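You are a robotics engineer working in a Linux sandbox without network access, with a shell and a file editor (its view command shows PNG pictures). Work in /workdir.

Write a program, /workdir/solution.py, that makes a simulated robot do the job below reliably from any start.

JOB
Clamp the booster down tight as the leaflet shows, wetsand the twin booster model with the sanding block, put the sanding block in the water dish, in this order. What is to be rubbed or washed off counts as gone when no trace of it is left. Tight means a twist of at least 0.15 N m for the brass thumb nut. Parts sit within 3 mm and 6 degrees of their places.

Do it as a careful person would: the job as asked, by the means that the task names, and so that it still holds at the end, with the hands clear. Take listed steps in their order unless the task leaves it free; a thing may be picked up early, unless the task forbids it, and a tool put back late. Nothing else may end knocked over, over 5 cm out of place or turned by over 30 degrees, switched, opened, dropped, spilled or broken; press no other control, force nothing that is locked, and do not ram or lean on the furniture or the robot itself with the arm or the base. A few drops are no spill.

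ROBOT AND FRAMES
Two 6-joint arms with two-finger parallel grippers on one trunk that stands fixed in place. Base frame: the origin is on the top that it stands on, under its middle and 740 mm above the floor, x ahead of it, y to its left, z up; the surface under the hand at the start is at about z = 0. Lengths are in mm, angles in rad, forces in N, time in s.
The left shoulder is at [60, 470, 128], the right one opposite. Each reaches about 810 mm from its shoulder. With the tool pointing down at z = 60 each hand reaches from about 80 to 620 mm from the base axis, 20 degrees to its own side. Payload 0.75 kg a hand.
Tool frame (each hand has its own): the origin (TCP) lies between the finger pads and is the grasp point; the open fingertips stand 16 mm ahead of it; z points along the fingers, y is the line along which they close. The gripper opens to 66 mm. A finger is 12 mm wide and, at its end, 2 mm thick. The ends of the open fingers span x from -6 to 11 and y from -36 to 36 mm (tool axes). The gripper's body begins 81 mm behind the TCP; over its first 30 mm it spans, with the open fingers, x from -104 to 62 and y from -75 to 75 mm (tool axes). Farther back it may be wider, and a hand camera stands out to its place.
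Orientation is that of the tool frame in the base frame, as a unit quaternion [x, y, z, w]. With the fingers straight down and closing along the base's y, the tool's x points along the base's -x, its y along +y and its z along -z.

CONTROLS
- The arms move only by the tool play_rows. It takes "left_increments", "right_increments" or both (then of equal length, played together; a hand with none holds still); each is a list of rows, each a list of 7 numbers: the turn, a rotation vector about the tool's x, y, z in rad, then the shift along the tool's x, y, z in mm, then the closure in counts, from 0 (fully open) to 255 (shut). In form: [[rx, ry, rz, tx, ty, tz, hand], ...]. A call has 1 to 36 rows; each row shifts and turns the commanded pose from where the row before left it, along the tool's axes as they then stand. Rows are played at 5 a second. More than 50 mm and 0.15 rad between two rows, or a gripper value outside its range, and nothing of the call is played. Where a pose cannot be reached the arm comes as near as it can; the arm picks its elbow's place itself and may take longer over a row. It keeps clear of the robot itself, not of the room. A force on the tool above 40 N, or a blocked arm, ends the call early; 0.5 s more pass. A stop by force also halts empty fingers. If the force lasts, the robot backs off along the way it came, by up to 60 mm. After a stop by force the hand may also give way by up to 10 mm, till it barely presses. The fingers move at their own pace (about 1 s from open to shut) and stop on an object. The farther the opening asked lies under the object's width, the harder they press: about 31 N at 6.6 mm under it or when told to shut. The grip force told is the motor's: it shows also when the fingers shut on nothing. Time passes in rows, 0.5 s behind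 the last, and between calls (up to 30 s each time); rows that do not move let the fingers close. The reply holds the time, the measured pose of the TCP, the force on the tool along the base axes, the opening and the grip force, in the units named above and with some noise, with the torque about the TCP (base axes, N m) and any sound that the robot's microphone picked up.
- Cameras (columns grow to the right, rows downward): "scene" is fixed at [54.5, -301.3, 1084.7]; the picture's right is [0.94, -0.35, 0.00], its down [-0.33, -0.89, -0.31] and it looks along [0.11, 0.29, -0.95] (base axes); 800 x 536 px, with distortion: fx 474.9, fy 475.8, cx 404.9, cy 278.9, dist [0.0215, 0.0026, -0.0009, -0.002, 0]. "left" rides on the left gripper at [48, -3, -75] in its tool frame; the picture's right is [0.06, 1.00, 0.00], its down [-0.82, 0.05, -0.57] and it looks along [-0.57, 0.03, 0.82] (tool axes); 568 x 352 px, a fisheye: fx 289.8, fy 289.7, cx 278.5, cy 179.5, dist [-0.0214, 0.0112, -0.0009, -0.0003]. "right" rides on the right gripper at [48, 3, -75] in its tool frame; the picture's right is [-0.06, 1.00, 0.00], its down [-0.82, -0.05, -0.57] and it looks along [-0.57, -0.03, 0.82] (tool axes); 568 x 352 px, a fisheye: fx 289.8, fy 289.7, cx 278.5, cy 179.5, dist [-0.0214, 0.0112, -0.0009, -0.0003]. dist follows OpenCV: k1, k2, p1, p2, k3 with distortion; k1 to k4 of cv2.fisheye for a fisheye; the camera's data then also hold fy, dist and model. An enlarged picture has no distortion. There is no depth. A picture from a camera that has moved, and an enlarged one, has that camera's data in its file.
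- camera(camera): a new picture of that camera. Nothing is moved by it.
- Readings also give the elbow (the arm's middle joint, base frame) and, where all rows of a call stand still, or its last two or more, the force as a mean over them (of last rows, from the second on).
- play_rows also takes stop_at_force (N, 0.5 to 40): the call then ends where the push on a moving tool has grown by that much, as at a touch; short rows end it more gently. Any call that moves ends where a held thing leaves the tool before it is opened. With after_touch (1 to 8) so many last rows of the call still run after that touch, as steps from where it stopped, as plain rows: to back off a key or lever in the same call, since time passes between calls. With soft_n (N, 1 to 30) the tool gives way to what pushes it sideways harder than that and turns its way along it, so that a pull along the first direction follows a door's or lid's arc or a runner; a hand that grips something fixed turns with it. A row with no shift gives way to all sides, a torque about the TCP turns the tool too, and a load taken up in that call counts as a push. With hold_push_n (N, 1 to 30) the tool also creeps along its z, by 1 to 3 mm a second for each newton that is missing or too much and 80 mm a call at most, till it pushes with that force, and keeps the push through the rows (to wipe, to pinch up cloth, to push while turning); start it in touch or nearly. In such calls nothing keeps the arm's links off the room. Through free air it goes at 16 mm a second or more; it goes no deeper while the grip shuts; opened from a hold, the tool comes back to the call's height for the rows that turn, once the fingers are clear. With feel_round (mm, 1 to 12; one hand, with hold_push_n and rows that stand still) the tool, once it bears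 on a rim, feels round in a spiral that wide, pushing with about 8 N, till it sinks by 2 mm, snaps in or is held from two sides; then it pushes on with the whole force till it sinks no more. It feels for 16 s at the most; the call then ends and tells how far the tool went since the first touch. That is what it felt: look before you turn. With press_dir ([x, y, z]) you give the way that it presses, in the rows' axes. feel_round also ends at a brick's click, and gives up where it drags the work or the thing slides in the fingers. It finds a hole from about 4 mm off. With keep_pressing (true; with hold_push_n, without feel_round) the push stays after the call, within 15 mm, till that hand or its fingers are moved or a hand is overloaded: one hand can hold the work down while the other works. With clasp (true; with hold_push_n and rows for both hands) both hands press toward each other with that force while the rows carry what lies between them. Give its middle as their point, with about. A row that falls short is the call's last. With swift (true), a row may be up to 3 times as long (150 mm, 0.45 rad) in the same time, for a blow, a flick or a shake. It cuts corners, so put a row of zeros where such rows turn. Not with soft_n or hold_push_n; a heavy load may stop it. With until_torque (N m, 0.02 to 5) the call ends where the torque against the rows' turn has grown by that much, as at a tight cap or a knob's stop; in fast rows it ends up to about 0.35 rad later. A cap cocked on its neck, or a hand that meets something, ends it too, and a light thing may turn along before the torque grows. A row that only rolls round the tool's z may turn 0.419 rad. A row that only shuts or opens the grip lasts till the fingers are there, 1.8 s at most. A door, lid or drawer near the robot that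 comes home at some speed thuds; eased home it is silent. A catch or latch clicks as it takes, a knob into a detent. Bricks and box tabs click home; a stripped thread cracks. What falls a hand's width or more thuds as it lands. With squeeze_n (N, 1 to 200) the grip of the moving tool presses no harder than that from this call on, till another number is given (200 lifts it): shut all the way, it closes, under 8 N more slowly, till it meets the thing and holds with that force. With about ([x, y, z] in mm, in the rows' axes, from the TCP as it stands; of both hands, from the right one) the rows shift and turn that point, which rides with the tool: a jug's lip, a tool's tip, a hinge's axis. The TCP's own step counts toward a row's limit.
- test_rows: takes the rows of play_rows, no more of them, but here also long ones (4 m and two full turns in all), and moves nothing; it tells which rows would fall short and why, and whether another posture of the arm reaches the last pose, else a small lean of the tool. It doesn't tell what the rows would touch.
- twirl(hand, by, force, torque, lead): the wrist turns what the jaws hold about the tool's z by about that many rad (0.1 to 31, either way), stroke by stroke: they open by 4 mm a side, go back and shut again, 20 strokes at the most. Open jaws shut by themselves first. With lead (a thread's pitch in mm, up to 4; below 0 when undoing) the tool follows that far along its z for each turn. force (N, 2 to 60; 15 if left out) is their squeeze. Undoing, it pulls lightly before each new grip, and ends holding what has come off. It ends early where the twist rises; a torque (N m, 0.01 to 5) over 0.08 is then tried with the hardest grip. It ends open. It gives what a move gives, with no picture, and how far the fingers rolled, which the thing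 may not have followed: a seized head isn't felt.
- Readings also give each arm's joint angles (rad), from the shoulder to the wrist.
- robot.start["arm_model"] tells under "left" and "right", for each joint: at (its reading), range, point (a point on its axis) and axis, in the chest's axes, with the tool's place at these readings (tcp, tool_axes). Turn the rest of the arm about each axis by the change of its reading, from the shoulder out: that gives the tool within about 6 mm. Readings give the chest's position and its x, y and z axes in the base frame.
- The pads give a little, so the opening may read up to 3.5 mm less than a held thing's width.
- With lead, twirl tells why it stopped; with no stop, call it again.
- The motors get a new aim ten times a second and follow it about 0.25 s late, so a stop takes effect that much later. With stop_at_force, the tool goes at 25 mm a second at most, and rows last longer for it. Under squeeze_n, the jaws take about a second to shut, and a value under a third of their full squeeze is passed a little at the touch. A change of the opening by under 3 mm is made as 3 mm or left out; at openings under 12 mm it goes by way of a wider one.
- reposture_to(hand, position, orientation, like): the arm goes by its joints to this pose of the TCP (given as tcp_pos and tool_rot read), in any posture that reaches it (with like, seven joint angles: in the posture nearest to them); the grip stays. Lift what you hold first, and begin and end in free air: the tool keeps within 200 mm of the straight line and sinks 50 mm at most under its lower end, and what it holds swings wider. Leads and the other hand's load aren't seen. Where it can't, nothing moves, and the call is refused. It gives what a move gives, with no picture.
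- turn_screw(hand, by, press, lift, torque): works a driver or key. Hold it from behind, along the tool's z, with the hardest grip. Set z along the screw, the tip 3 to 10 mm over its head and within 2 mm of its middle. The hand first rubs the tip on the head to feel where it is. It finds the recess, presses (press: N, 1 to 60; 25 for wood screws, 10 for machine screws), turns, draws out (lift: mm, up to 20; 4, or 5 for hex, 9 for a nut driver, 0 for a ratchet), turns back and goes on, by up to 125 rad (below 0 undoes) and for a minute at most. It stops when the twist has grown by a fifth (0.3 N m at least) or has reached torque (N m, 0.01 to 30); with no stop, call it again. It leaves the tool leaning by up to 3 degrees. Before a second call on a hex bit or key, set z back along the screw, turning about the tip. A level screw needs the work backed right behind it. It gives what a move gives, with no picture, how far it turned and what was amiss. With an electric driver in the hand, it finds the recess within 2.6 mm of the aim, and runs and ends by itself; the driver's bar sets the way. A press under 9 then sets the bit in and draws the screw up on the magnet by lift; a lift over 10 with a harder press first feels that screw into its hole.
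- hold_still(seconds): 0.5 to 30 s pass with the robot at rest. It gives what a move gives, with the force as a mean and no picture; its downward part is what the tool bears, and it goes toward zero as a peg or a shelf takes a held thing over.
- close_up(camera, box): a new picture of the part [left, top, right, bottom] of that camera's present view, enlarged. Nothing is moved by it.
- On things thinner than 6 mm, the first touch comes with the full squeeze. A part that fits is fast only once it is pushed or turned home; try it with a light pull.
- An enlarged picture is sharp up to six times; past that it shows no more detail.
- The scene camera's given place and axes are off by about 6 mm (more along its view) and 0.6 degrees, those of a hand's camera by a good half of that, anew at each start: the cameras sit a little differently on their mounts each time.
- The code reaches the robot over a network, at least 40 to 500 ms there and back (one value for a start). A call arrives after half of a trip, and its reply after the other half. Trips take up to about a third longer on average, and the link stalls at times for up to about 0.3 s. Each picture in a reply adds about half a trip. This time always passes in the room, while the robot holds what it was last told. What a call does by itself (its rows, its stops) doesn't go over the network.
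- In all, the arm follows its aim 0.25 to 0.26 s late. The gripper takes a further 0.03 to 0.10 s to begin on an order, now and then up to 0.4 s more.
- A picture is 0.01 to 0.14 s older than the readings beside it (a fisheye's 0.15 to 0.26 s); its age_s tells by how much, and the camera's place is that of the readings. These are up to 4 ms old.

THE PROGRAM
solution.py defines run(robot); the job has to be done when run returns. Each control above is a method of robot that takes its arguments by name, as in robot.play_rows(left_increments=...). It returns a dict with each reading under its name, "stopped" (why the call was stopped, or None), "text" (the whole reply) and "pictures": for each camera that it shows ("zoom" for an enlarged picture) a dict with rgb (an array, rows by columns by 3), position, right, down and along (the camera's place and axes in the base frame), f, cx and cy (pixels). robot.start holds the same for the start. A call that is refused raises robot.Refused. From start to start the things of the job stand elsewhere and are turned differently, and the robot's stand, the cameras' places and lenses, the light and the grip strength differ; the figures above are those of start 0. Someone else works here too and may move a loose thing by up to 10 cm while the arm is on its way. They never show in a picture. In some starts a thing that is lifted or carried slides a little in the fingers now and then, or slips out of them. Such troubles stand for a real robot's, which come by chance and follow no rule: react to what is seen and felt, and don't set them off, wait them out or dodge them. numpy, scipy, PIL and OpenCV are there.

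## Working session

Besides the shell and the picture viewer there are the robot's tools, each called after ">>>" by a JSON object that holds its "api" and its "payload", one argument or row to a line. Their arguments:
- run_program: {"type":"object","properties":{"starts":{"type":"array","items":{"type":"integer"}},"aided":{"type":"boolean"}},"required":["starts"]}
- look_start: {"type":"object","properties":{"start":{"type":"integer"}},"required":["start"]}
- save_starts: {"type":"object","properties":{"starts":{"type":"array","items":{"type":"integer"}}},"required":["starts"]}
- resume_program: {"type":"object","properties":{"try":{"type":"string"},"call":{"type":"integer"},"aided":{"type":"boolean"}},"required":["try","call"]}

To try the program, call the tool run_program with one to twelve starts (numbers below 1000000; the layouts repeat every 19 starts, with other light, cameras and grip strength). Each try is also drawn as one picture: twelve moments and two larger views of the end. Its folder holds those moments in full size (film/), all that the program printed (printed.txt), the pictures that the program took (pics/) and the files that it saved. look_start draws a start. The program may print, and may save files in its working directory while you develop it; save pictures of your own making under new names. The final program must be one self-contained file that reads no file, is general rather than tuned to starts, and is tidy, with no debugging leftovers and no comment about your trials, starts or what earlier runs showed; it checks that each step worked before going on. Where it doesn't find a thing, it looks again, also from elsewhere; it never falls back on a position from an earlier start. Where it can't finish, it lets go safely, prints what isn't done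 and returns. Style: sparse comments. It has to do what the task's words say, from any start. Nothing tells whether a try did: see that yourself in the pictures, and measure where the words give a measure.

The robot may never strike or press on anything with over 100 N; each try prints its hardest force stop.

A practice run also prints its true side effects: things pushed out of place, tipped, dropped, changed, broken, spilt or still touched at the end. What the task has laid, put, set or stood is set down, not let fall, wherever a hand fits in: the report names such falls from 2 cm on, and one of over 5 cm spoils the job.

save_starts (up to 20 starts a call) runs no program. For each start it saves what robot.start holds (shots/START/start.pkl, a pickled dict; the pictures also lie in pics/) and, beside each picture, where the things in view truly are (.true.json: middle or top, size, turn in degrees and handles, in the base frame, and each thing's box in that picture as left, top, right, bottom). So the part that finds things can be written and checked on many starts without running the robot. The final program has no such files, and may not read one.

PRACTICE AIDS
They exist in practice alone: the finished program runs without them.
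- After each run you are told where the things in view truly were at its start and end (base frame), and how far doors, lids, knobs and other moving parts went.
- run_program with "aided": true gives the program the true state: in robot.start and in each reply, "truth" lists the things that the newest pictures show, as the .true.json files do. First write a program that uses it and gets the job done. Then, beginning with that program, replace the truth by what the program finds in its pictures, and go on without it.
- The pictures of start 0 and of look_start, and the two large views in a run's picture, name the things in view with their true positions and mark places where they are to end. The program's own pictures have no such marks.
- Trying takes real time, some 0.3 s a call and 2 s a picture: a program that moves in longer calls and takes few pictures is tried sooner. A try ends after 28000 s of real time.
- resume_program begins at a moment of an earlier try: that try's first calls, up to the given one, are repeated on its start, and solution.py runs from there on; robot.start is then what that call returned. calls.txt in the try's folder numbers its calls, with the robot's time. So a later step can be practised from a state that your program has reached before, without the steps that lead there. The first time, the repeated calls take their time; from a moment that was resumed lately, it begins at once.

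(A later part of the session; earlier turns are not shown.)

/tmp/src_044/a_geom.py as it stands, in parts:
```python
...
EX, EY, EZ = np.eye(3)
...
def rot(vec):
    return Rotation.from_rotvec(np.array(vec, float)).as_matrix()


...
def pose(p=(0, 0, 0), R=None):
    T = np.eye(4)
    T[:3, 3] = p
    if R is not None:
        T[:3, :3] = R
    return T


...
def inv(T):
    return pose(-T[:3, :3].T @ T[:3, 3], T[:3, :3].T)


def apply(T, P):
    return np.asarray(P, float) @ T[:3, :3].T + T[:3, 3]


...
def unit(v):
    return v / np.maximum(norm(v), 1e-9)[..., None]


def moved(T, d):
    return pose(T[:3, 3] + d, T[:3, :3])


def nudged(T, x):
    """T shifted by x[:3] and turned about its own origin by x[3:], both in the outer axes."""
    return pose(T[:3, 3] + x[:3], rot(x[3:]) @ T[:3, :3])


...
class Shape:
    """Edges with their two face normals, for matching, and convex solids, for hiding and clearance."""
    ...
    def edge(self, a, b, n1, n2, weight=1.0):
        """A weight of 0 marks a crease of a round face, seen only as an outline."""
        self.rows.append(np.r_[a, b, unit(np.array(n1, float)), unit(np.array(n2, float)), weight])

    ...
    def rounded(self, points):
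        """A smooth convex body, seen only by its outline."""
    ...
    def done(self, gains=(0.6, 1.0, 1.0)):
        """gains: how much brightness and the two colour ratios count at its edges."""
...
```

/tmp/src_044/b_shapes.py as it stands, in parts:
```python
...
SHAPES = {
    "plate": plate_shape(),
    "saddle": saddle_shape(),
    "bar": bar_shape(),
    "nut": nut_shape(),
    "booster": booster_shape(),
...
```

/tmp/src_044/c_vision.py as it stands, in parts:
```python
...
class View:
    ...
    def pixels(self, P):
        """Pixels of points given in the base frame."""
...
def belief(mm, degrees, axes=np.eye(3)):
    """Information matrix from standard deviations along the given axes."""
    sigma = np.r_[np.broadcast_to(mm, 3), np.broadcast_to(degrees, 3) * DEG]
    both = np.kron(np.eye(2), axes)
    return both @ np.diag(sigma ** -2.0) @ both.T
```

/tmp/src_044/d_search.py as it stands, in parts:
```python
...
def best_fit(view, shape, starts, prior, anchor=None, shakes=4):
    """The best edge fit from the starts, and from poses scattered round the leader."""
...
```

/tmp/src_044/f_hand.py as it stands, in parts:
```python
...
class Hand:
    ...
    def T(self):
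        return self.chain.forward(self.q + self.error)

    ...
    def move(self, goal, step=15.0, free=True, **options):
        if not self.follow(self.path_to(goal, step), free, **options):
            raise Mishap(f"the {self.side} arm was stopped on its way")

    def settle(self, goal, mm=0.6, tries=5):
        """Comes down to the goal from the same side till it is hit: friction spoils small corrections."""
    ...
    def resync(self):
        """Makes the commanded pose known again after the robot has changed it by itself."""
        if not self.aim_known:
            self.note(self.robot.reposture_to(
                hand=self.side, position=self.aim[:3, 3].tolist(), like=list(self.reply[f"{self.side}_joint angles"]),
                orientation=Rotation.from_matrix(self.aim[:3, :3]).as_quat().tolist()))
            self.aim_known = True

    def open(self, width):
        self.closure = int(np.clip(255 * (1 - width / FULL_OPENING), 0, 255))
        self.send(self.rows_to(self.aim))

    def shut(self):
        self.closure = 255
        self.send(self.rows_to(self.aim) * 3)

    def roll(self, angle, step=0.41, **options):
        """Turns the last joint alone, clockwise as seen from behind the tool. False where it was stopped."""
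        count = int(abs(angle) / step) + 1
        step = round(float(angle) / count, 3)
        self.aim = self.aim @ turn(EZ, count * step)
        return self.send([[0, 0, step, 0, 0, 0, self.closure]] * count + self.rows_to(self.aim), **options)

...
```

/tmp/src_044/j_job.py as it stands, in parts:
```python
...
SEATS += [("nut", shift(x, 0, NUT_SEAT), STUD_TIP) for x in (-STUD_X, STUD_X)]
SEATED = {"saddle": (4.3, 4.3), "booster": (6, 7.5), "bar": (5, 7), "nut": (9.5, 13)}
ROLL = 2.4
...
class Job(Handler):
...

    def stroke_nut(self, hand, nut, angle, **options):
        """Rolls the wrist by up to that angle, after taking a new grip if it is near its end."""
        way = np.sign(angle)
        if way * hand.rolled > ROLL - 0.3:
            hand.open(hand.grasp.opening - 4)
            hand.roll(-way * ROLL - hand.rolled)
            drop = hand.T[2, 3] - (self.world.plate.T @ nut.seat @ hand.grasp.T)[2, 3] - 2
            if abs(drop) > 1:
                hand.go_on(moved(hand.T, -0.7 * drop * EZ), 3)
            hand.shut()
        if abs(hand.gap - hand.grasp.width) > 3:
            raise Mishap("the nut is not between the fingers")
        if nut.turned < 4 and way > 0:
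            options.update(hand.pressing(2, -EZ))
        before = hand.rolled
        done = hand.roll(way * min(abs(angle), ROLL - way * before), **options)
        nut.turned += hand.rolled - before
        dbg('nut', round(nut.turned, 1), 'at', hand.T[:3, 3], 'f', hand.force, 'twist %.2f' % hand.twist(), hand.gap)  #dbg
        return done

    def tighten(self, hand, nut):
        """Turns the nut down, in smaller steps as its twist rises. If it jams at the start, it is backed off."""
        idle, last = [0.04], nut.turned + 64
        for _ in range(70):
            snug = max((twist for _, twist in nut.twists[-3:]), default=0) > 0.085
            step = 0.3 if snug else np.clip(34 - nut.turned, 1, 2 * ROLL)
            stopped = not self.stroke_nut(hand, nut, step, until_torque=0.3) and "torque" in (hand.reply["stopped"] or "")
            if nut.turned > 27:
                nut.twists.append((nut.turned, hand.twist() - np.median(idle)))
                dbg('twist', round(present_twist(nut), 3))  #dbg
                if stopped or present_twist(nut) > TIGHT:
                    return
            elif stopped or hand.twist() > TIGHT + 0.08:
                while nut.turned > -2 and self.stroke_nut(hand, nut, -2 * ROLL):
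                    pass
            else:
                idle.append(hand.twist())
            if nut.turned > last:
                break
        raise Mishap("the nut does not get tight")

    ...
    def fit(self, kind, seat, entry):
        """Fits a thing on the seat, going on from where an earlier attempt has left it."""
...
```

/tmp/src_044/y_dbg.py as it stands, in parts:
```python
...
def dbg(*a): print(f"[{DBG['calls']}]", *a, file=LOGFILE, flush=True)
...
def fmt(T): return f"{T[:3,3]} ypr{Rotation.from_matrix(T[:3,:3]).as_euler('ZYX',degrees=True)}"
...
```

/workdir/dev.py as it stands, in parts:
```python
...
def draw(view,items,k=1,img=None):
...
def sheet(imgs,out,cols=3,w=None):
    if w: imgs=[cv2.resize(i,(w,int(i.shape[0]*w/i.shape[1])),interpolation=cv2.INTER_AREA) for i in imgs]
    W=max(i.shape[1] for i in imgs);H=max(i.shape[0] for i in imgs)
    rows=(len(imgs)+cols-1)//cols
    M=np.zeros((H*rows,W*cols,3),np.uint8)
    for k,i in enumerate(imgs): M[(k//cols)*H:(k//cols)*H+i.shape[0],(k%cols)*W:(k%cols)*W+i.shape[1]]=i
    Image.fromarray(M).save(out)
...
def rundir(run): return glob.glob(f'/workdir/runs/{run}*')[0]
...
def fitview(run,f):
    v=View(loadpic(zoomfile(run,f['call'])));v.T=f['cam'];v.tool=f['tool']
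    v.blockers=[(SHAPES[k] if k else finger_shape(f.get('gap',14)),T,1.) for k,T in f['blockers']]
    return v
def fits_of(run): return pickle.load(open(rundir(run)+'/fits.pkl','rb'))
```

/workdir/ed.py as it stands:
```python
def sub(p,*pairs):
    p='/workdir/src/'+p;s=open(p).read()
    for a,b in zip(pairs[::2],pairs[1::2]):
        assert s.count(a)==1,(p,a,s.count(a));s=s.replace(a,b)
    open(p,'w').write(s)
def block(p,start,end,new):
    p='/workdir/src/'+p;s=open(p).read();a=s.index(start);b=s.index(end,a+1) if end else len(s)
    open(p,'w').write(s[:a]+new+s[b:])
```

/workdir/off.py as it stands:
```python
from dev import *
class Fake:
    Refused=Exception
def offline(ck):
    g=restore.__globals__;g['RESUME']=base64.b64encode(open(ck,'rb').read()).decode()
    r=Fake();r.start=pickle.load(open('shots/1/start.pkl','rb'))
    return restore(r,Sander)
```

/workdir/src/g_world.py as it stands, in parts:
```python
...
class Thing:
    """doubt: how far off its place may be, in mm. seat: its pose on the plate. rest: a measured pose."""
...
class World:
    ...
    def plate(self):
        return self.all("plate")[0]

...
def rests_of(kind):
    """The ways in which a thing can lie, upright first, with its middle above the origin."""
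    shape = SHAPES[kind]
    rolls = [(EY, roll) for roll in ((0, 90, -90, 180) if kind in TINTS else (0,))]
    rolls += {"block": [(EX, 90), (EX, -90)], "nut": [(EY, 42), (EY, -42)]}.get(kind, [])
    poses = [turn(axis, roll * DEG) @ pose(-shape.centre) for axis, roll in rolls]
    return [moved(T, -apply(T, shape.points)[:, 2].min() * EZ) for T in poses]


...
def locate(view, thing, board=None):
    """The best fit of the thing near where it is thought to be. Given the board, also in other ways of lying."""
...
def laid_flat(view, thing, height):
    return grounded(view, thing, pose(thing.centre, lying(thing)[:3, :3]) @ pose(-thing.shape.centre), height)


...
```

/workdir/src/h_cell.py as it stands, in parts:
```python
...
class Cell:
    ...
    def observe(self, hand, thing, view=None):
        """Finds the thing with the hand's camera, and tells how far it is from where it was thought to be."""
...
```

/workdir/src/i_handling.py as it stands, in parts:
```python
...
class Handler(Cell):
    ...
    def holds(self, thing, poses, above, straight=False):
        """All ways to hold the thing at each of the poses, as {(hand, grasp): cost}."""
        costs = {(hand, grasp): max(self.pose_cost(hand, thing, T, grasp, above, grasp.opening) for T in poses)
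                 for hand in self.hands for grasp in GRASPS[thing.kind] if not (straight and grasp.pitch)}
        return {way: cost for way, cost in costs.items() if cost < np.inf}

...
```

```bash
cd /workdir && cat > t48.py <<'EOF'
from off import *
run='044_start317'
job=offline(sorted(glob.glob(rundir(run)+'/ck_*.pkl'),key=os.path.getmtime)[-1])
ims=[]
for f in fits_of(run):
    if f['kind']=='nut' and f['call'] in (651,656,661,666,381,418,610):
        v=fitview(run,f); th=Thing('nut',f['guess'],12 if f['call'] in (651,610) else 3)
        t0=time.time();fit=locate(v,th,job.world.board)
        print(f['call'],round(f['score'],2),'->',round(fit.score,2),fmt(fit.T),round(time.time()-t0,1))
        th.T=fit.T
        if f['call']==661: 
            th.T=laid_flat(v,th,8); print(fmt(th.T)); 
            job.world.things=[t for t in job.world.things if t.kind!='nut']+[th]
            print([(h.side,g.pitch,round(c,1)) for (h,g),c in job.holds(th,[th.T],20).items()])
        if f['call']>650: ims.append(draw(v,[(SHAPES['nut'],fit.T)],1))
sheet(ims,'v/m.png',2,500)
EOF
python t48.py
```

```text
381 0.79 -> 0.79 p=[ 439.6 -110.7    9.3] ypr=[0.6 0.8 1.1] 0.1
418 0.8 -> 0.8 p=[ 449.2 -107.     9. ] ypr=[1.2 0.5 1.2] 0.1
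610 0.68 -> 0.68 p=[ 394.2 -368.    11.7] ypr=[ 1.2 -0.4 -0.1] 1.2
651 0.44 -> 0.74 p=[ 381.  -271.8   14. ] ypr=[-27.5  36.2  -0.2] 1.3
656 0.45 -> 0.7 p=[ 375.6 -267.6   14.7] ypr=[-49.4  34.  -13.1] 0.6
661 0.49 -> 0.72 p=[ 381.7 -273.    13.4] ypr=[-29.4  35.9  -1. ] 0.8
p=[ 381.2 -272.    12.4] ypr=[-28.8  42.   -0. ]
[('right', -10, np.float64(2.5)), ('right', -20, 1.7), ('right', -32, 2.7), ('right', 10, np.float64(0.9)), ('right', 20, 1.7), ('right', 32, 2.7), ('right', -10, 0.8), ('right', -20, 1.7), ('right', -32, 2.7), ('right', -20, 1.7), ('right', -32, 2.7), ('right', 20, np.float64(1.9)), ('right', 32, np.float64(2.7)), ('right', 20, 1.7), ('right', 32, 2.7), ('right', -20, 1.7), ('right', -32, 2.7), ('right', 10, 0.8), ('right', 20, 1.7), ('right', 32, 2.7), ('right', -10, np.float64(3.3)), ('right', -20, 1.7), ('right', -32, 2.7)]
666 0.45 -> 0.45 p=[ 388.8 -274.6   23. ] ypr=[-38.2 -74.7   7.6] 0.6
```

View /workdir/v/m.png

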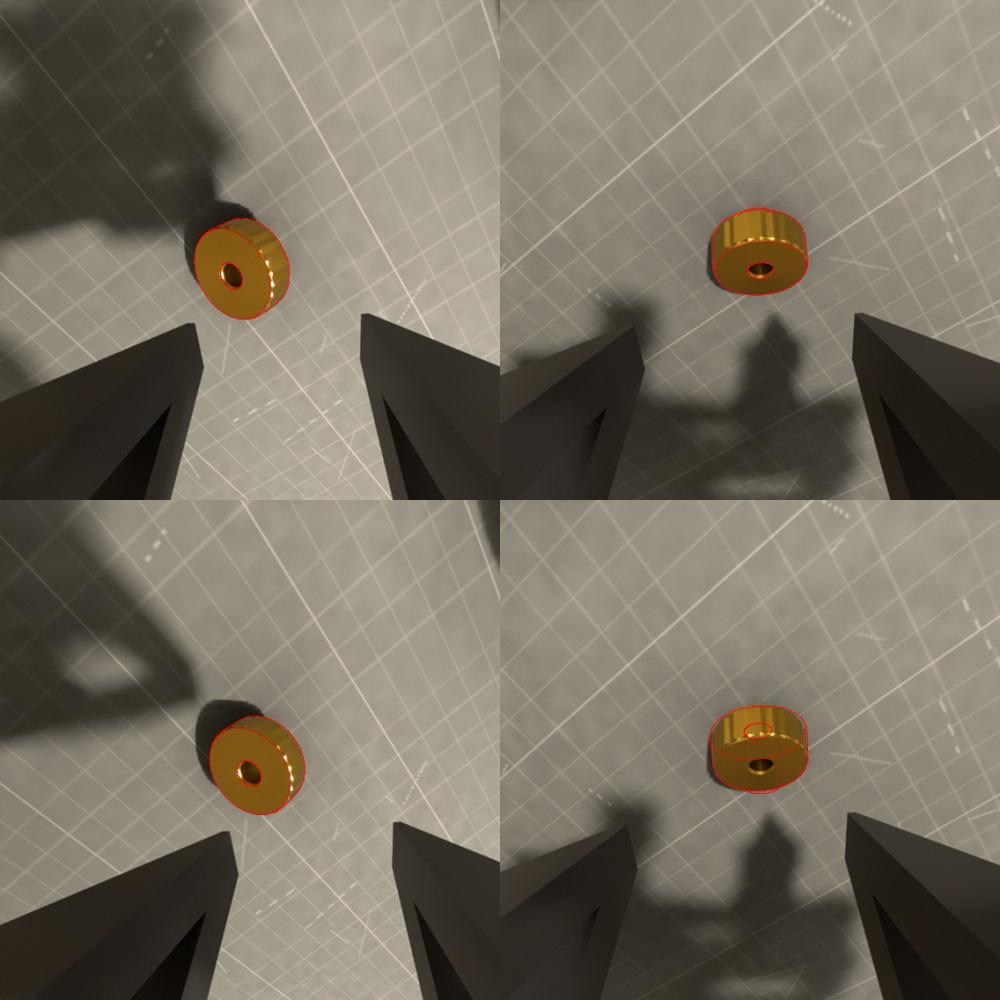

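```bash
cd /workdir && python - <<'EOF'
from ed import sub, block
sub('g_world.py','[(EY, 42), (EY, -42)]','[(EY, 37), (EY, -37)]')
sub('j_job.py','"nut": (9.5, 13)}','"nut": (12.5, 13)}')
block('j_job.py','    def stroke_nut(','        if abs(hand.gap - hand.grasp.width) > 3:','''    def regrip(self, hand, nut, rolled):
        """Opens, rolls the wrist back, and shuts again with its axis on the nut's and the fingertips clear of the bar."""
        hand.open(50)
        hand.resync()
        hand.move(moved(hand.T, 9 * EZ), 4)
        hand.roll(rolled - hand.rolled)
        nut.doubt = 5.0
        self.observe(hand, nut)
        up = self.world.plate.T[:3, 2]
        hand.settle(pose(nut.centre + 14 * up, rot(np.cross(up, hand.T[:3, 2])) @ hand.T[:3, :3]), 0.8)
        hand.shut()
        dbg('regrip', (inv(hand.T) @ nut.T)[:3, 3], 'over seat', (inv(self.world.plate.T @ nut.seat) @ nut.T)[:3, 3], hand.force)  #dbg

    def stroke_nut(self, hand, nut, angle, **options):
        """Rolls the wrist by up to that angle, after taking a new grip if it is near its end."""
        way = np.sign(angle)
        if way * hand.rolled > ROLL - 0.3:
            self.regrip(hand, nut, -way * ROLL)
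''')
sub('j_job.py','''        idle, last = [0.04], nut.turned + 64
''','''        idle, last = [0.04], nut.turned + 64
        self.regrip(hand, nut, -ROLL)
''')
EOF
sed -n '/def regrip/,/def bring/p' src/j_job.py; ./lg.sh 044_start305 "settle|rose|opened|resynced" | sed -n '/direct nut/,/CHECKPOINT/p' | head -80
```

```text
    def regrip(self, hand, nut, rolled):
        """Opens, rolls the wrist back, and shuts again with its axis on the nut's and the fingertips clear of the bar."""
        hand.open(50)
        hand.resync()
        hand.move(moved(hand.T, 9 * EZ), 4)
        hand.roll(rolled - hand.rolled)
        nut.doubt = 5.0
        self.observe(hand, nut)
        up = self.world.plate.T[:3, 2]
        hand.settle(pose(nut.centre + 14 * up, rot(np.cross(up, hand.T[:3, 2])) @ hand.T[:3, :3]), 0.8)
        hand.shut()
        dbg('regrip', (inv(hand.T) @ nut.T)[:3, 3], 'over seat', (inv(self.world.plate.T @ nut.seat) @ nut.T)[:3, 3], hand.force)  #dbg

    def stroke_nut(self, hand, nut, angle, **options):
        """Rolls the wrist by up to that angle, after taking a new grip if it is near its end."""
        way = np.sign(angle)
        if way * hand.rolled > ROLL - 0.3:
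            self.regrip(hand, nut, -way * ROLL)
        if abs(hand.gap - hand.grasp.width) > 3:
            raise Mishap("the nut is not between the fingers")
        if nut.turned < 4 and way > 0:
            options.update(hand.pressing(2, -EZ))
        before = hand.rolled
        done = hand.roll(way * min(abs(angle), ROLL - way * before), **options)
        nut.turned += hand.rolled - before
        dbg('nut', round(nut.turned, 1), 'at', hand.T[:3, 3], 'f', hand.force, 'twist %.2f' % hand.twist(), hand.gap)  #dbg
        return done

    def tighten(self, hand, nut):
        """Turns the nut down, in smaller steps as its twist rises. If it jams at the start, it is backed off."""
        idle, last = [0.04], nut.turned + 64
        self.regrip(hand, nut, -ROLL)
        for _ in range(70):
            snug = max((twist for _, twist in nut.twists[-3:]), default=0) > 0.085
            step = 0.3 if snug else np.clip(34 - nut.turned, 1, 2 * ROLL)
            stopped = not self.stroke_nut(hand, nut, step, until_torque=0.3) and "torque" in (hand.reply["stopped"] or "")
            if nut.turned > 27:
                nut.twists.append((nut.turned, hand.twist() - np.median(idle)))
                dbg('twist', round(present_twist(nut), 3))  #dbg
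                if stopped or present_twist(nut) > TIGHT:
                    return
            elif stopped or hand.twist() > TIGHT + 0.08:
                while nut.turned > -2 and self.stroke_nut(hand, nut, -2 * ROLL):
                    pass
            else:
                idle.append(hand.twist())
            if nut.turned > last:
                break
        raise Mishap("the nut does not get tight")

    def bring(self, kind, seat, entry):
[482] direct nut right 0 0.0
[490] fit nut 0.74/0.81 [422.5 -43.8 8.8] [1.5 1. 0.9] moved [0.7 -3.5 0.3]
[492] fit nut 0.75/0.80 [422.5 -43.9 8.8] [2.6 0.6 1.2] moved [-0.1 -0. 0.2]
[498] r {'stop_at_force': 12} at [421.8 -43.9 31.8] f [-0.1, -0.8, 0.9] gap 42.5 
[500] shut 24.8 24.6 [-0.8 -0.2 -0.9]
[503] fit nut 0.76/0.58 hold [-0.8 -0.1 -0.4 0.5 -1.5 -0. ]
[507] fit nut 0.70/0.58 hold [-0.6 -0.1 -0.4 0.4 -0.6 0.1]
[507] fit plate 0.87/0.17 [277. -153. 8.5] [0.8 -0.3 -0.5] moved [1.8 0.7 -0.1]
[509] fit nut 0.72/0.58 hold [-0.6 -0.1 -0.4 0.5 -0.8 -0. ]
[509] fit plate 0.84/0.18 [277.2 -152.9 8.5] [0.8 -0.3 -0.5] moved [0.2 0.1 -0. ]
[513] r {'hold_push_n': 5} at [181.3 -153.5 106.2] f [0.4, -0.6, 2.9] gap 24.8 
[513] pressed [-0.5 0.4 7.2 0.2 -0.1 -0.2]
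[514] r {'until_torque': 0.3, 'hold_push_n': 2} at [181.1 -151.9 105.3] f [0.8, -0.5, 5.3] gap 24.8 
[514] nut 2.7 at [181.1 -151.9 105.3] f [0.8, -0.5, 5.3] twist 0.00 24.8
[518] r {'until_torque': 0.3, 'hold_push_n': 2} at [182. -154.1 101.2] f [0.5, -0.6, 9.4] gap 24.8 
[518] nut 7.5 at [182. -154.1 101.2] f [0.5, -0.6, 9.4] twist 0.07 24.8
[523] nut 12.3 at [181.5 -156.5 98.7] f [-0.6, -3.9, 0.3] twist 0.01 24.8
[528] nut 17.1 at [180.4 -156.7 99.1] f [0.1, -0.4, -0.8] twist 0.08 24.8
[533] nut 21.9 at [180.1 -156.1 99.7] f [0.9, 0.6, -0.8] twist 0.05 24.8
[538] nut 26.7 at [180.2 -155.6 100.3] f [0.2, 1.2, 0.3] twist 0.00 24.8
[542] nut 31.5 at [179.6 -155.1 101. ] f [0.0, 1.0, 0.2] twist 0.05 24.8
[542] twist 0.042
[546] nut 34.0 at [179.3 -156.1 101.4] f [-0.5, -1.2, -0.4] twist 0.07 24.8
[546] twist 0.052
[547] nut 35.0 at [179. -155.7 101.6] f [-0.3, 0.9, 0.1] twist 0.03 24.8
[547] twist 0.047
[548] nut 36.0 at [179.3 -154.8 101.2] f [0.6, 0.2, 0.3] twist 0.02 24.8
[548] twist 0.038
[552] nut 37.0 at [180.3 -155.7 101.7] f [-0.2, -0.9, 0.1] twist 0.01 24.8
[552] twist 0.02
[553] nut 38.0 at [179.8 -155.9 101.7] f [-1.2, -2.3, 0.3] twist 0.11 24.8
[553] twist 0.048
[554] nut 39.0 at [179.3 -155.7 101.8] f [-0.2, -1.9, -0.3] twist 0.14 24.8
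[554] twist 0.088
[555] nut 39.3 at [179.2 -155.5 101.8] f [0.2, -0.6, 0.1] twist 0.16 24.8
[555] twist 0.126
[556] nut 39.6 at [179.1 -155.3 101.8] f [1.1, 1.6, -0.1] twist 0.20 24.8
[556] twist 0.155
[557] nut 39.9 at [179. -155.2 101.8] f [1.1, 2.3, 0.8] twist 0.27 24.8
[557] twist 0.201
[561] CHECKPOINT fitting a nut t 905.6 cpu 87
[561] direct nut right 0 0.0
[566] fit nut 0.77/0.81 [425. -387.9 8.9] [4.4 0.4 0.7] moved [1.4 -3.6 1.8]
[568] fit nut 0.78/0.80 [424.6 -387.8 8.1] [6.7 0.3 0.9] moved [-0.5 0.2 -0.7]
[572] r {'stop_at_force': 12} at [424.2 -387.4 31.2] f [1.0, 0.0, 3.0] gap 41.8 
[574] shut 24.8 25.1 [-0.3 0.2 0.7]
[577] fit nut 0.86/0.58 hold [-0.4 0.1 0.2 0.2 -0.6 0. ]
[581] fit nut 0.82/0.58 hold [-0.4 0. 0.2 0.3 -0.6 0.1]
[581] fit plate 0.82/0.17 [273. -155.4 8.4] [1.5 -0.6 -0.6] moved [-4.2 -2.4 -0.1]
[583] fit nut 0.78/0.58 hold [-0.3 0.1 0. 0.2 -0.4 0. ]
[583] fit plate 0.86/0.16 [273.7 -155.1 9.2] [1.6 -1.5 -0.1] moved [0.7 0.3 0.8]
[587] r {'hold_push_n': 5} at [366.9 -152.6 108.4] f [0.1, -0.3, 4.3] gap 24.8 
[587] pressed [0.6 -0.1 5.4 -0.2 -0.5 -0.1]
[588] r {'until_torque': 0.3, 'hold_push_n': 2} at [366.9 -150.3 107.2] f [0.5, -0.4, 4.0] gap 24.8 
[588] nut 3.1 at [366.9 -150.3 107.2] f [0.5, -0.4, 4.0] twist 0.04 24.8
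[592] r {'until_torque': 0.3, 'hold_push_n': 2} at [367.4 -154. 102.7] f [-1.9, -2.5, 6.1] gap 24.8 
[592] nut 7.9 at [367.4 -154. 102.7] f [-1.9, -2.5, 6.1] twist 0.04 24.8
[597] nut 12.7 at [367.4 -156.5 101.4] f [-1.6, -4.0, 1.6] twist 0.01 24.8
[602] nut 17.5 at [367.4 -155.9 101.6] f [-1.4, -3.5, 0.8] twist 0.07 24.8
[607] nut 22.3 at [367.2 -156. 102.7] f [1.3, -1.1, -0.4] twist 0.03 24.8
[612] nut 27.1 at [367. -155.7 103.5] f [1.6, 0.3, 0.1] twist 0.05 24.5
[612] twist 0.042
[616] nut 31.8 at [366.9 -155.5 104.2] f [-0.1, -1.3, -0.1] twist 0.05 24.8
[616] twist 0.044
[620] nut 34.0 at [366.7 -155.8 104.4] f [-0.4, -3.0, 0.7] twist 0.02 24.8
[620] twist 0.036
[621] nut 35.0 at [366.3 -155.2 104.3] f [-0.2, -2.0, 0.7] twist 0.05 24.8
[621] twist 0.036
[622] nut 36.0 at [366.6 -154.6 104.2] f [-0.3, -0.7, 0.3] twist 0.07 24.8
[622] twist 0.044
[623] nut 36.6 at [367.1 -154.5 104.3] f [-1.0, -2.1, 0.3] twist 0.04 24.8
[623] twist 0.054
[627] nut 37.6 at [367.4 -155.2 104.6] f [0.9, -1.4, 1.0] twist 0.10 24.8
[627] twist 0.071
[628] nut 38.6 at [366.9 -155.3 104.6] f [0.2, -1.3, 0.0] twist 0.14 24.8
[628] twist 0.093
[629] nut 38.9 at [366.9 -155.2 104.5] f [1.5, -0.3, 0.9] twist 0.16 24.8
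[629] twist 0.122
[630] nut 39.2 at [366.9 -155.1 104.5] f [-0.2, -3.5, 0.3] twist 0.18 24.8
[630] twist 0.148
```

```bash
cd /workdir && ls runs/044_start305 | grep -v "ck_\|snap_"; grep -h "fit bar.*seat" runs/044*/log.txt | sed -E 's/ +/ /g' | cut -c1-120; grep -h "fit block.*hold" runs/044*/log.txt | sed -E 's/ +/ /g' | awk '{print}' | cut -c1-100 | shuf -n 70 --random-source=solution.py
```

```text
calls.txt
film
film.png
fits.pkl
log.txt
pics
printed.txt
solution.py
[393] fit bar 0.92/0.35 seat [-0.5 -0.8 2. 1.1 -0.2 0. ]
[453] fit bar 0.91/0.57 seat [ 0.6 0.2 -0.1 -0.2 0.8 -0.5]
[346] fit bar 0.93/0.54 seat [-0.4 0.3 3.8 -0.7 -0. 0. ]
[449] fit bar 0.94/0.55 seat [-0.4 -0. 0.6 1.8 0.1 -0. ]
[291] fit bar 0.91/0.58 seat [ 0.3 0.2 2. 0.6 -0. 0. ]
[353] fit bar 0.92/0.61 seat [-0.8 0.5 2.6 -0.9 1.2 0.6]
[247] fit bar 0.91/0.59 seat [-0.5 0.2 3.1 1. 0.5 0.2]
[280] fit bar 0.92/0.58 seat [-0.4 -0.4 -0.3 0.4 0.4 0.3]
[282] fit bar 0.93/0.55 seat [ 1.6 -1.2 3.4 0.6 0.4 0.2]
[322] fit bar 0.90/0.53 seat [-0.6 -0.7 2.8 -0.2 -0.1 -0.5]
[363] fit bar 0.92/0.44 seat [ 1.1 1.9 4.3 0.3 -0.1 -0.4]
[397] fit bar 0.95/0.54 seat [-0.5 -0.4 3.9 -0.4 -0.2 0.2]
[354] fit bar 0.86/0.57 seat [ 0. 1.1 1.6 -0.1 -0.2 0.3]
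[388] fit bar 0.89/0.57 seat [ 0.2 0.2 1.7 0.3 -0.1 0.1]
[405] fit bar 0.93/0.57 seat [ 0.6 -0. -1.7 -0.7 0.4 -0.2]
[440] fit bar 0.91/0.54 seat [-0.6 -0. -1.7 -1.2 0.1 -0.2]
[305] fit bar 0.92/0.57 seat [ 0.4 -0.1 0.8 0.2 -0.6 -0.1]
[340] fit bar 0.89/0.53 seat [-1. 0.7 2.3 0. -0.1 -0. ]
[338] fit bar 0.93/0.57 seat [ 0.9 -0.3 1.4 0.8 -0.3 0.1]
[373] fit bar 0.94/0.54 seat [-0.3 -0.4 1.5 1.7 0.2 -0.4]
[296] fit bar 0.94/0.56 seat [-0.9 0. -0.8 -1.9 0.6 -0.1]
[334] fit bar 0.88/0.57 seat [-0.2 1.6 3.7 0.3 0.2 0.4]
[423] fit bar 0.94/0.64 seat [-0. 0.4 -1.1 -0.4 -0.2 0.1]
[457] fit bar 0.92/0.57 seat [-0.4 -0.2 0.8 -1.3 -0.5 0.3]
[1153] fit block 0.66/0.79 hold [-0.9 -0. 1.1 0.1 0.7 -0.5]
[906] fit block 0.70/0.78 hold [-1.4 -0.2 5.8 0.1 2.1 0. ]
[670] fit block 0.78/0.78 hold [ 0.2 0.1 1.4 -0.7 5.9 -0.1]
[692] fit block 0.89/0.77 hold [-5.3 -0.1 0. 0.4 -1.7 0.5]
[736] fit block 0.84/0.77 hold [-5.1 -0. -0.1 0. -0.7 0.3]
[728] fit block 0.72/0.78 hold [ 0.3 0. 1.3 -0.4 6.3 -0.1]
[682] fit block 0.77/0.78 hold [ 0.2 0.1 1.5 -0.7 6. -0. ]
[671] fit block 0.82/0.76 hold [-0.6 0.1 0.6 -0.4 -0.3 -0.7]
[605] fit block 0.81/0.76 hold [-3.2 -0.5 2.9 1.9 -2.3 0.8]
[771] fit block 0.89/0.76 hold [ 0.2 -0. -0.4 0.5 0.1 0.6]
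[744] fit block 0.89/0.80 hold [-0.2 0.2 2.3 -1.4 12. 0.2]
[683] fit block 0.88/0.78 hold [ 0.3 0.2 9.3 -0.3 1. 0.4]
[725] fit block 0.88/0.78 hold [-1.7 -0.4 4.7 -0.1 -0.4 -0.7]
[707] fit block 0.82/0.76 hold [-0.2 0. -0. 0.2 -0.6 -0.1]
[826] fit block 0.90/0.76 hold [-0.8 0. -1.8 0.3 0. 0.6]
[663] fit block 0.95/0.76 hold [-0.5 0. 0.6 -0.2 0.2 -0.6]
[542] fit block 0.88/0.77 hold [-0.5 -0.3 3.2 -0.2 -0. -0.7]
[783] fit block 0.90/0.77 hold [-0.7 0. 1.9 -0.2 -0.3 0.2]
[538] fit block 0.78/0.77 hold [-0.5 -0.3 3. -0.4 -0.1 -0.7]
[616] fit block 0.91/0.78 hold [ 0.2 0.2 1.5 -1.4 5.5 0. ]
[1020] fit block 0.64/0.78 hold [ 1.6 -0.1 0. 0.4 0.2 0.1]
[676] fit block 0.87/0.77 hold [ 0.2 -0.3 1.1 -0.3 -0.3 -0.5]
[749] fit block 0.80/0.76 hold [-4.6 0. -0.6 -0.2 -0.9 0.4]
[847] fit block 0.92/0.77 hold [-4.5 0. 1.7 -0.2 1.1 0.4]
[783] fit block 0.92/0.78 hold [ 0.5 -0.2 3.1 0.3 6.5 -0. ]
[742] fit block 0.75/0.77 hold [-2.1 -0. 1.1 -0.3 -0.6 -0.1]
[893] fit block 0.88/0.77 hold [ 4. 0.1 -13.1 -1.3 2.6 -0.3]
[855] fit block 0.67/0.78 hold [ 3.7 -0.1 0.8 0.5 0.6 0.5]
[741] fit block 0.90/0.77 hold [-4.8 0.1 -0.5 -0.2 -1. 0.3]
[799] fit block 0.83/0.77 hold [-4.5 -0. -0.5 -0.1 -0.3 0.4]
[988] fit block 0.65/0.79 hold [-0.8 -0. 0.8 0.2 0.8 -0.3]
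[718] fit block 0.95/0.76 hold [-0.7 0. 2. -0.2 -0.7 0.1]
[617] fit block 0.80/0.76 hold [-3.2 -0.5 3. 1.9 -2.2 0.8]
[714] fit block 0.79/0.76 hold [-0.8 0. 0.4 -0.5 -1.5 -0. ]
[719] fit block 0.81/0.76 hold [-0.1 0.2 -0. -0.2 0.1 -0. ]
[666] fit block 0.87/0.77 hold [-3.1 -0.1 3.1 0.4 -1.3 0.4]
[706] fit block 0.78/0.77 hold [-2.4 -0.1 6.3 0.1 -2.9 -0.1]
[879] fit block 0.85/0.76 hold [-0.7 -0. 1.8 -0.1 -0.6 0.2]
[1028] fit block 0.63/0.79 hold [ 1.6 -0.1 0.1 0.2 0.3 0.1]
[834] fit block 0.87/0.76 hold [-0.7 0. 1.9 -0.2 -0.5 0.2]
[767] fit block 0.79/0.76 hold [ 0.3 0.1 -0.5 0. 1. 0.4]
[628] fit block 0.87/0.77 hold [-3.1 -0.1 2.6 0.3 -2.2 0.4]
[641] fit block 0.95/0.77 hold [-0.2 0.1 2.3 -0.3 0.3 0.2]
[928] fit block 0.92/0.79 hold [-1.9 -0. 5.1 0. 0.9 0.3]
[822] fit block 0.80/0.76 hold [-0.7 0.2 -2. -0.3 0.6 0.3]
[674] fit block 0.80/0.76 hold [-3. -0.1 3. 0.4 -1.3 0.4]
[740] fit block 0.79/0.78 hold [ 0.5 0. 2.9 -0.2 6.5 -0.2]
[843] fit block 0.83/0.77 hold [-4.8 0. 0.5 -0.3 -0.5 0.9]
[639] fit block 0.92/0.78 hold [ 0.1 0.1 9.6 -0.2 0.6 0.4]
[740] fit block 0.80/0.80 hold [-0.2 0.3 2. -1.6 11.7 0. ]
[771] fit block 0.82/0.77 hold [-0.7 0.1 1.9 -0.5 -0.5 0.1]
[737] fit block 0.82/0.76 hold [-4.7 0.1 -0.6 -0.1 -0.8 0.3]
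[826] fit block 0.65/0.79 hold [ 0.2 -0. 0.3 0.2 0.4 -0.3]
[609] fit block 0.88/0.76 hold [-3.2 -0.5 3. 1.8 -2.2 0.9]
[775] fit block 0.95/0.77 hold [-0.7 -0. 1.9 -0.1 -0.4 0.2]
[627] fit block 0.89/0.76 hold [-0. -0. 0. 0.5 0.4 0.3]
[837] fit block 0.75/0.78 hold [ 0.8 -0. 2.6 -0.2 8. -0.1]
[628] fit block 0.83/0.78 hold [ 0.1 0.2 1.5 -1.3 5.5 -0. ]
[732] fit block 0.92/0.78 hold [ 0.4 -0.2 3.1 0.2 6.3 -0. ]
[927] fit block 0.89/0.76 hold [-0.5 -0. -0.4 0.5 -0.6 0.6]
[996] fit block 0.64/0.79 hold [-0.9 -0. 0.9 0.1 0.8 -0.3]
[1132] fit block 0.63/0.79 hold [-0.4 -0. 1.4 0. 0.8 -0.3]
[885] fit block 0.93/0.79 hold [-2.3 0.1 3.6 -0.3 -0.2 0.1]
[863] fit block 0.64/0.78 hold [ 3.8 -0.1 0.7 0.4 0.8 0.4]
[734] fit block 0.88/0.77 hold [-2. -0.2 1.3 0.1 -0.1 0.1]
[700] fit block 0.81/0.77 hold [-5.2 0. -0.1 -0.1 -1.2 0.3]
[684] fit block 0.86/0.77 hold [ 0.2 -0.3 1. -0.3 -0.1 -0.5]
[883] fit block 0.95/0.76 hold [-0.7 0. 1.8 -0.2 -0.7 0.2]
[841] fit block 0.92/0.78 hold [ 0.7 -0.2 2.8 0.3 7.6 -0. ]
[801] fit block 0.63/0.81 hold [ 1.1 -0.1 -2.4 0.2 19.1 0.3]
```

```bash
cd /workdir && for r in runs/044*; do echo -n "$r: "; grep -h "fit block.*hold" $r/log.txt | sed -E 's/\[ +/[/g; s/ +/ /g' | awk '{printf "%s%s(%s) ", $1,$10,substr($4,1,4)}'; echo; done | cut -c1-700
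```

```text
runs/044_start305: [659]0.2(0.93) [663]0.2(0.95) [671]-0.3(0.82) [714]-1.5(0.79) [718]-0.7(0.95) [726]-0.4(0.86) [771]-0.5(0.82) [775]-0.4(0.95) [783]-0.3(0.90) [822]-0.7(0.86) [826]-0.6(0.95) [834]-0.5(0.87) [879]-0.6(0.85) [883]-0.7(0.95) 
runs/044_start306: [740]11.7(0.80) [744]12.(0.89) [752]16.7(0.63) [797]18.8(0.76) [801]19.1(0.63) [826]0.4(0.65) [834]0.6(0.62) [855]0.6(0.67) [863]0.8(0.64) [886]0.2(0.66) [894]0.6(0.64) [988]0.8(0.65) [996]0.8(0.64) [1020]0.2(0.64) [1028]0.3(0.63) [1124]0.6(0.65) [1132]0.8(0.63) [1153]0.7(0.66) [1161]0.6(0.65) [1255]0.6(0.64) [1263]0.7(0.63) 
runs/044_start307: [616]5.5(0.91) [620]5.8(0.94) [628]5.5(0.83) [670]5.9(0.78) [674]5.9(0.93) [682]6.(0.77) [728]6.3(0.72) [732]6.3(0.92) [740]6.5(0.79) [779]7.(0.77) [783]6.5(0.92) [791]7.2(0.72) [837]8.(0.75) [841]7.6(0.92) 
runs/044_start308: [605]-2.3(0.81) [609]-2.2(0.88) [617]-2.2(0.80) [662]-1.4(0.81) [666]-1.3(0.87) [674]-1.3(0.80) [737]-0.8(0.82) [741]-1.(0.90) [749]-0.9(0.80) [787]-0.2(0.80) [791]-0.1(0.91) [799]-0.3(0.83) [843]-0.5(0.83) [847]1.1(0.92) [883]-0.1(0.93) [885]-0.2(0.93) [893]-0.3(0.86) [924]-0.4(0.84) [928]0.9(0.92) 
runs/044_start311: [538]-0.1(0.78) [542]-0.(0.88) [550]-0.1(0.83) [591]-0.5(0.82) [595]-0.3(0.85) [603]-0.4(0.68) [648]-0.(0.77) [652]0.4(0.77) [672]-0.(0.80) [676]-0.3(0.87) [684]-0.1(0.86) [721]-0.2(0.84) [725]-0.4(0.88) [733]0.1(0.70) [789]0.5(0.82) [793]0.5(0.88) 
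runs/044_start312: [570]-2.(0.88) [574]-1.9(0.95) [582]-2.1(0.78) [624]-1.6(0.83) [628]-2.2(0.87) [636]-2.1(0.87) [688]-1.4(0.87) [692]-1.7(0.89) [700]-1.2(0.81) [736]-0.7(0.84) [740]1.(0.89) [748]1.3(0.84) [793]2.8(0.86) [797]2.4(0.90) 
runs/044_start314: [627]0.4(0.89) [631]0.6(0.95) [639]0.6(0.92) [683]1.(0.88) [687]-0.1(0.78) [707]-0.6(0.82) [711]0.(0.93) [719]0.1(0.81) [767]1.(0.79) [771]0.1(0.89) [779]0.5(0.83) [822]0.6(0.80) [826]0.(0.90) [834]0.9(0.79) [893]2.6(0.88) [923]-0.1(0.93) [927]-0.6(0.89) [935]0.3(0.81) [983]1.2(0.79) [987]1.2(0.93) [1008]-0.(0.92) [1012]-0.6(0.90) [1042]-0.4(0.90) [1044]-0.6(0.89) [1052]-0.2(0.85) [1079]1.3(0.82) [1083]0.3(0.88) [1115]-0.2(0.91) [1117]-0.2(0.91) [1125]2.9(0.80) [1157]3.1(0.81) [1161]1.9(0.87) 
runs/044_start315: [637]0.1(0.93) [641]0.3(0.95) [649]0.2(0.92) [689]0.7(0.90) [693]0.7(0.95) [701]0.8(0.84) [749]0.4(0.89) [753]0.4(0.95) [761]0.5(0.91) [803]0.6(0.91) [807]0.4(0.95) [815]0.4(0.88) [863]0.8(0.90) [867]0.5(0.95) 
runs/044_start316: [517]0.7(0.80) [521]0.6(0.94) [529]-0.1(0.76) [572]0.6(0.80) [576]0.8(0.92) [584]-0.1(0.88) [629]0.7(0.90) [633]-2.5(0.73) [655]0.2(0.74) [659]0.2(0.95) [667]0.6(0.88) [710]0.8(0.87) [714]0.4(0.94) [722]0.6(0.86) [767]1.2(0.85) [771]1.1(0.94) 
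runs/044_start317: 
runs/044_start318: [588]0.3(0.89) [592]0.2(0.95) [600]0.2(0.90) [643]0.7(0.86) [647]0.9(0.94) [655]0.8(0.81) [703]1.3(0.80) [707]1.5(0.94) [715]1.2(0.91) [755]1.4(0.89) [759]1.5(0.94) [767]1.4(0.86) [817]1.3(0.88) [821]1.6(0.94) 
runs/044_start319: [656]-5.2(0.85) [660]-5.3(0.93) [668]-3.5(0.76) [706]-2.9(0.78) [710]-2.8(0.76) [730]-0.3(0.77) [734]-0.1(0.88) [742]-0.6(0.75) [793]-0.8(0.67) [797]-1.(0.89) [805]-1.3(0.76) [843]-0.5(0.75) [847]-0.7(0.88) [855]0.(0.74) [906]2.1(0.70) [910]0.8(0.75) [931]0.8(0.75) [935]0.2(0.88) 
```

```bash
cd /workdir && cat > t49.py <<'EOF'
from dev import *
import re
def variant(w):
    half, ways = np.array([22, 13.6]), [(1, 0), (0.707, 0.707), (0, 1)]
    s = Shape().rounded([(*((half - 1.5 + np.multiply(way, radius)) * signs), z) for way in ways
                         for signs in itertools.product((-1, 1), repeat=2) for radius, z in ((1.5, 0), (1.5, 22.5), (0.6, 23.9))])
    ring = np.c_[half * [(1, 1), (-1, 1), (-1, -1), (1, -1)], [4.3] * 4]
    for a, b in zip(ring, np.roll(ring, -1, 0)):
        s.edge(a + 1.5 * unit(b - a), b - 1.5 * unit(b - a), np.cross(b - a, EZ), np.cross(b - a, EZ),w)
    return s.done()
S=[variant(1),variant(3)]
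for run in sys.argv[1:]:
    log=open(rundir(run)+'/log.txt').read()
    calls={int(c) for c in re.findall(r'\[(\d+)\] fit block \S+ hold',log)}
    rows=[[],[]]
    for f in fits_of(run):
        if f['kind']=='block' and f['call'] in calls:
            v=fitview(run,f);axes=f['tool'][:3,:3]
            prior=belief((4,0.6,4),(0.7,6,0.7),axes)
            starts=[nudged(f['guess'],np.r_[axes@(x,0,z),0,0,0]) for x,z in ((0,0),(3,0),(-3,0),(0,3),(0,-3))]
            for k,s in enumerate(S):
                b=best_fit(v,s,starts,prior,f['guess'])
                h=inv(f['tool'])@b.T
                rows[k].append('%d:%.1f/%.1f(%.2f)'%(f['call'],np.degrees(np.arcsin(h[0,2])),h[2,3],b.score))
    print(run)
    for r in rows: print(' ',' '.join(r))
EOF
python t49.py 044_start306 044_start316 044_start319 044_start312 044_start307
```

```text
044_start306
  740:-11.8/27.0(0.80) 744:-12.1/27.3(0.89) 752:-17.2/23.8(0.58) 797:-18.5/23.1(0.76) 801:-19.3/22.6(0.63) 826:-10.4/25.1(0.65) 834:-10.6/25.1(0.62) 855:-10.6/25.6(0.67) 863:-10.8/25.5(0.64) 886:-10.2/25.2(0.66) 894:-10.6/25.1(0.64) 988:-10.8/25.6(0.65) 996:-10.9/25.7(0.64) 1020:-10.2/24.8(0.64) 1028:-10.3/24.8(0.63) 1124:-10.6/26.2(0.65) 1132:-10.7/26.2(0.63) 1153:-10.7/25.9(0.66) 1161:-10.6/26.0(0.65) 1255:-10.6/26.0(0.64) 1263:-10.7/26.0(0.63)
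  740:-11.8/27.0(0.84) 744:-12.1/27.3(0.91) 752:-17.4/23.7(0.66) 797:-18.4/23.2(0.80) 801:-19.3/22.6(0.72) 826:-10.5/25.1(0.73) 834:-10.7/25.2(0.71) 855:-10.8/25.6(0.75) 863:-11.0/25.5(0.72) 886:-10.3/25.2(0.73) 894:-10.7/25.2(0.72) 988:-11.0/25.6(0.72) 996:-11.0/25.7(0.71) 1020:-10.4/24.8(0.72) 1028:-10.5/24.9(0.72) 1124:-10.8/26.2(0.72) 1132:-10.9/26.2(0.72) 1153:-10.9/25.9(0.73) 1161:-10.7/26.0(0.72) 1255:-10.8/26.0(0.71) 1263:-10.8/26.0(0.71)
044_start316
  517:-0.7/27.1(0.80) 521:-0.6/27.1(0.94) 529:0.1/30.4(0.77) 572:-0.6/30.6(0.80) 576:-0.8/30.8(0.92) 584:0.1/32.7(0.88) 629:-0.7/32.7(0.90) 633:2.5/33.3(0.73) 655:-0.2/26.7(0.74) 659:-0.2/26.6(0.95) 667:-0.6/26.5(0.88) 710:-0.8/26.5(0.87) 714:-0.4/26.6(0.94) 722:-0.6/26.4(0.86) 767:-1.2/26.4(0.85) 771:-1.1/26.5(0.94)
  517:-0.7/27.1(0.84) 521:-0.6/27.1(0.94) 529:0.3/30.3(0.81) 572:-0.4/30.6(0.84) 576:-0.7/30.7(0.94) 584:0.2/32.7(0.90) 629:-0.6/32.6(0.91) 633:-0.1/32.7(0.79) 655:-0.2/26.7(0.80) 659:-0.2/26.6(0.95) 667:-0.6/26.5(0.90) 710:-0.8/26.5(0.89) 714:-0.4/26.6(0.94) 722:-0.6/26.4(0.88) 767:-1.2/26.4(0.88) 771:-1.1/26.5(0.95)
044_start319
  656:5.2/27.3(0.84) 660:5.4/27.4(0.93) 668:3.6/29.7(0.76) 706:2.9/31.3(0.78) 710:2.8/31.2(0.76) 730:0.3/26.4(0.78) 734:0.0/26.3(0.88) 742:0.6/26.1(0.75) 793:0.8/25.7(0.67) 797:1.0/26.2(0.89) 805:1.2/26.2(0.76) 843:0.5/28.9(0.75) 847:0.8/29.2(0.88) 855:0.1/29.0(0.73) 906:-2.1/30.9(0.70) 910:-0.9/30.8(0.75) 931:-0.8/24.6(0.75) 935:-0.2/24.9(0.88)
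  656:5.3/27.3(0.87) 660:5.4/27.4(0.93) 668:2.5/29.8(0.71) 706:1.5/31.5(0.70) 710:0.7/31.3(0.67) 730:-0.9/26.4(0.72) 734:-0.3/26.4(0.85) 742:0.1/26.2(0.71) 793:1.1/26.2(0.62) 797:0.8/26.2(0.85) 805:1.1/26.2(0.69) 843:14.1/25.9(0.65) 847:0.7/29.2(0.82) 855:0.9/29.2(0.72) 906:-0.8/31.2(0.71) 910:13.4/27.6(0.71) 931:12.9/21.9(0.68) 935:-0.4/24.9(0.82)
044_start312
  570:2.0/27.5(0.88) 574:1.9/27.9(0.95) 582:2.1/27.5(0.78) 624:1.6/27.5(0.83) 628:2.2/27.6(0.87) 636:2.1/27.5(0.87) 688:1.5/24.8(0.87) 692:1.7/25.0(0.89) 700:1.2/24.9(0.81) 736:0.8/24.9(0.84) 740:-0.8/26.5(0.89) 748:-1.3/26.3(0.84) 793:-2.9/27.8(0.86) 797:-2.4/28.1(0.90)
  570:2.0/27.5(0.90) 574:1.9/27.9(0.95) 582:2.0/27.6(0.82) 624:1.4/27.5(0.86) 628:2.2/27.6(0.90) 636:2.0/27.5(0.89) 688:1.1/24.9(0.89) 692:1.6/25.0(0.91) 700:0.9/24.9(0.85) 736:0.4/24.9(0.86) 740:-1.3/26.5(0.91) 748:-1.6/26.3(0.87) 793:-3.1/27.8(0.88) 797:-2.7/28.0(0.92)
044_start307
  616:-5.5/26.5(0.91) 620:-5.9/26.5(0.94) 628:-5.6/26.4(0.83) 670:-5.9/26.4(0.78) 674:-6.0/26.5(0.93) 682:-6.1/26.5(0.77) 728:-6.4/26.3(0.72) 732:-6.3/28.1(0.92) 740:-6.6/27.9(0.79) 779:-7.0/27.8(0.77) 783:-6.6/28.1(0.92) 791:-7.2/27.8(0.72) 837:-8.1/27.6(0.75) 841:-7.7/27.8(0.92)
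  616:-5.7/26.5(0.92) 620:-6.0/26.5(0.95) 628:-6.0/26.4(0.86) 670:-6.4/26.4(0.82) 674:-6.2/26.5(0.94) 682:-6.4/26.5(0.81) 728:-6.7/26.3(0.78) 732:-6.6/28.1(0.93) 740:-7.0/27.9(0.82) 779:-7.4/27.8(0.81) 783:-6.8/28.1(0.93) 791:-7.5/27.8(0.77) 837:-8.4/27.6(0.80) 841:-8.0/27.8(0.93)
```

```bash
cd /workdir && cat > t50.py <<'EOF'
from dev import *
ims=[]
for a in sys.argv[1:]:
    run,call,kind=a.split(':')
    f=[f for f in fits_of(run) if f['call']==int(call) and f['kind']==kind][0]
    v=fitview(run,f)
    uv=v.pixels(apply(f['T'],SHAPES[kind].points));lo=np.maximum(uv.min(0)-12,0).astype(int);hi=(uv.max(0)+12).astype(int)
    k=max(int(500/(hi-lo).max()),1)
    im=draw(v,[(SHAPES[kind],f['T'])],k)[lo[1]*k:hi[1]*k,lo[0]*k:hi[0]*k].copy();cv2.putText(im,a,(5,15),0,.5,(255,255,0),1);ims.append(im)
sheet(ims,"v/m.png",3,480)
EOF
python t50.py 044_start319:843:block 044_start319:910:block 044_start319:935:block 044_start306:744:block 044_start306:752:block 044_start306:801:block
```

```text
(no output)
```

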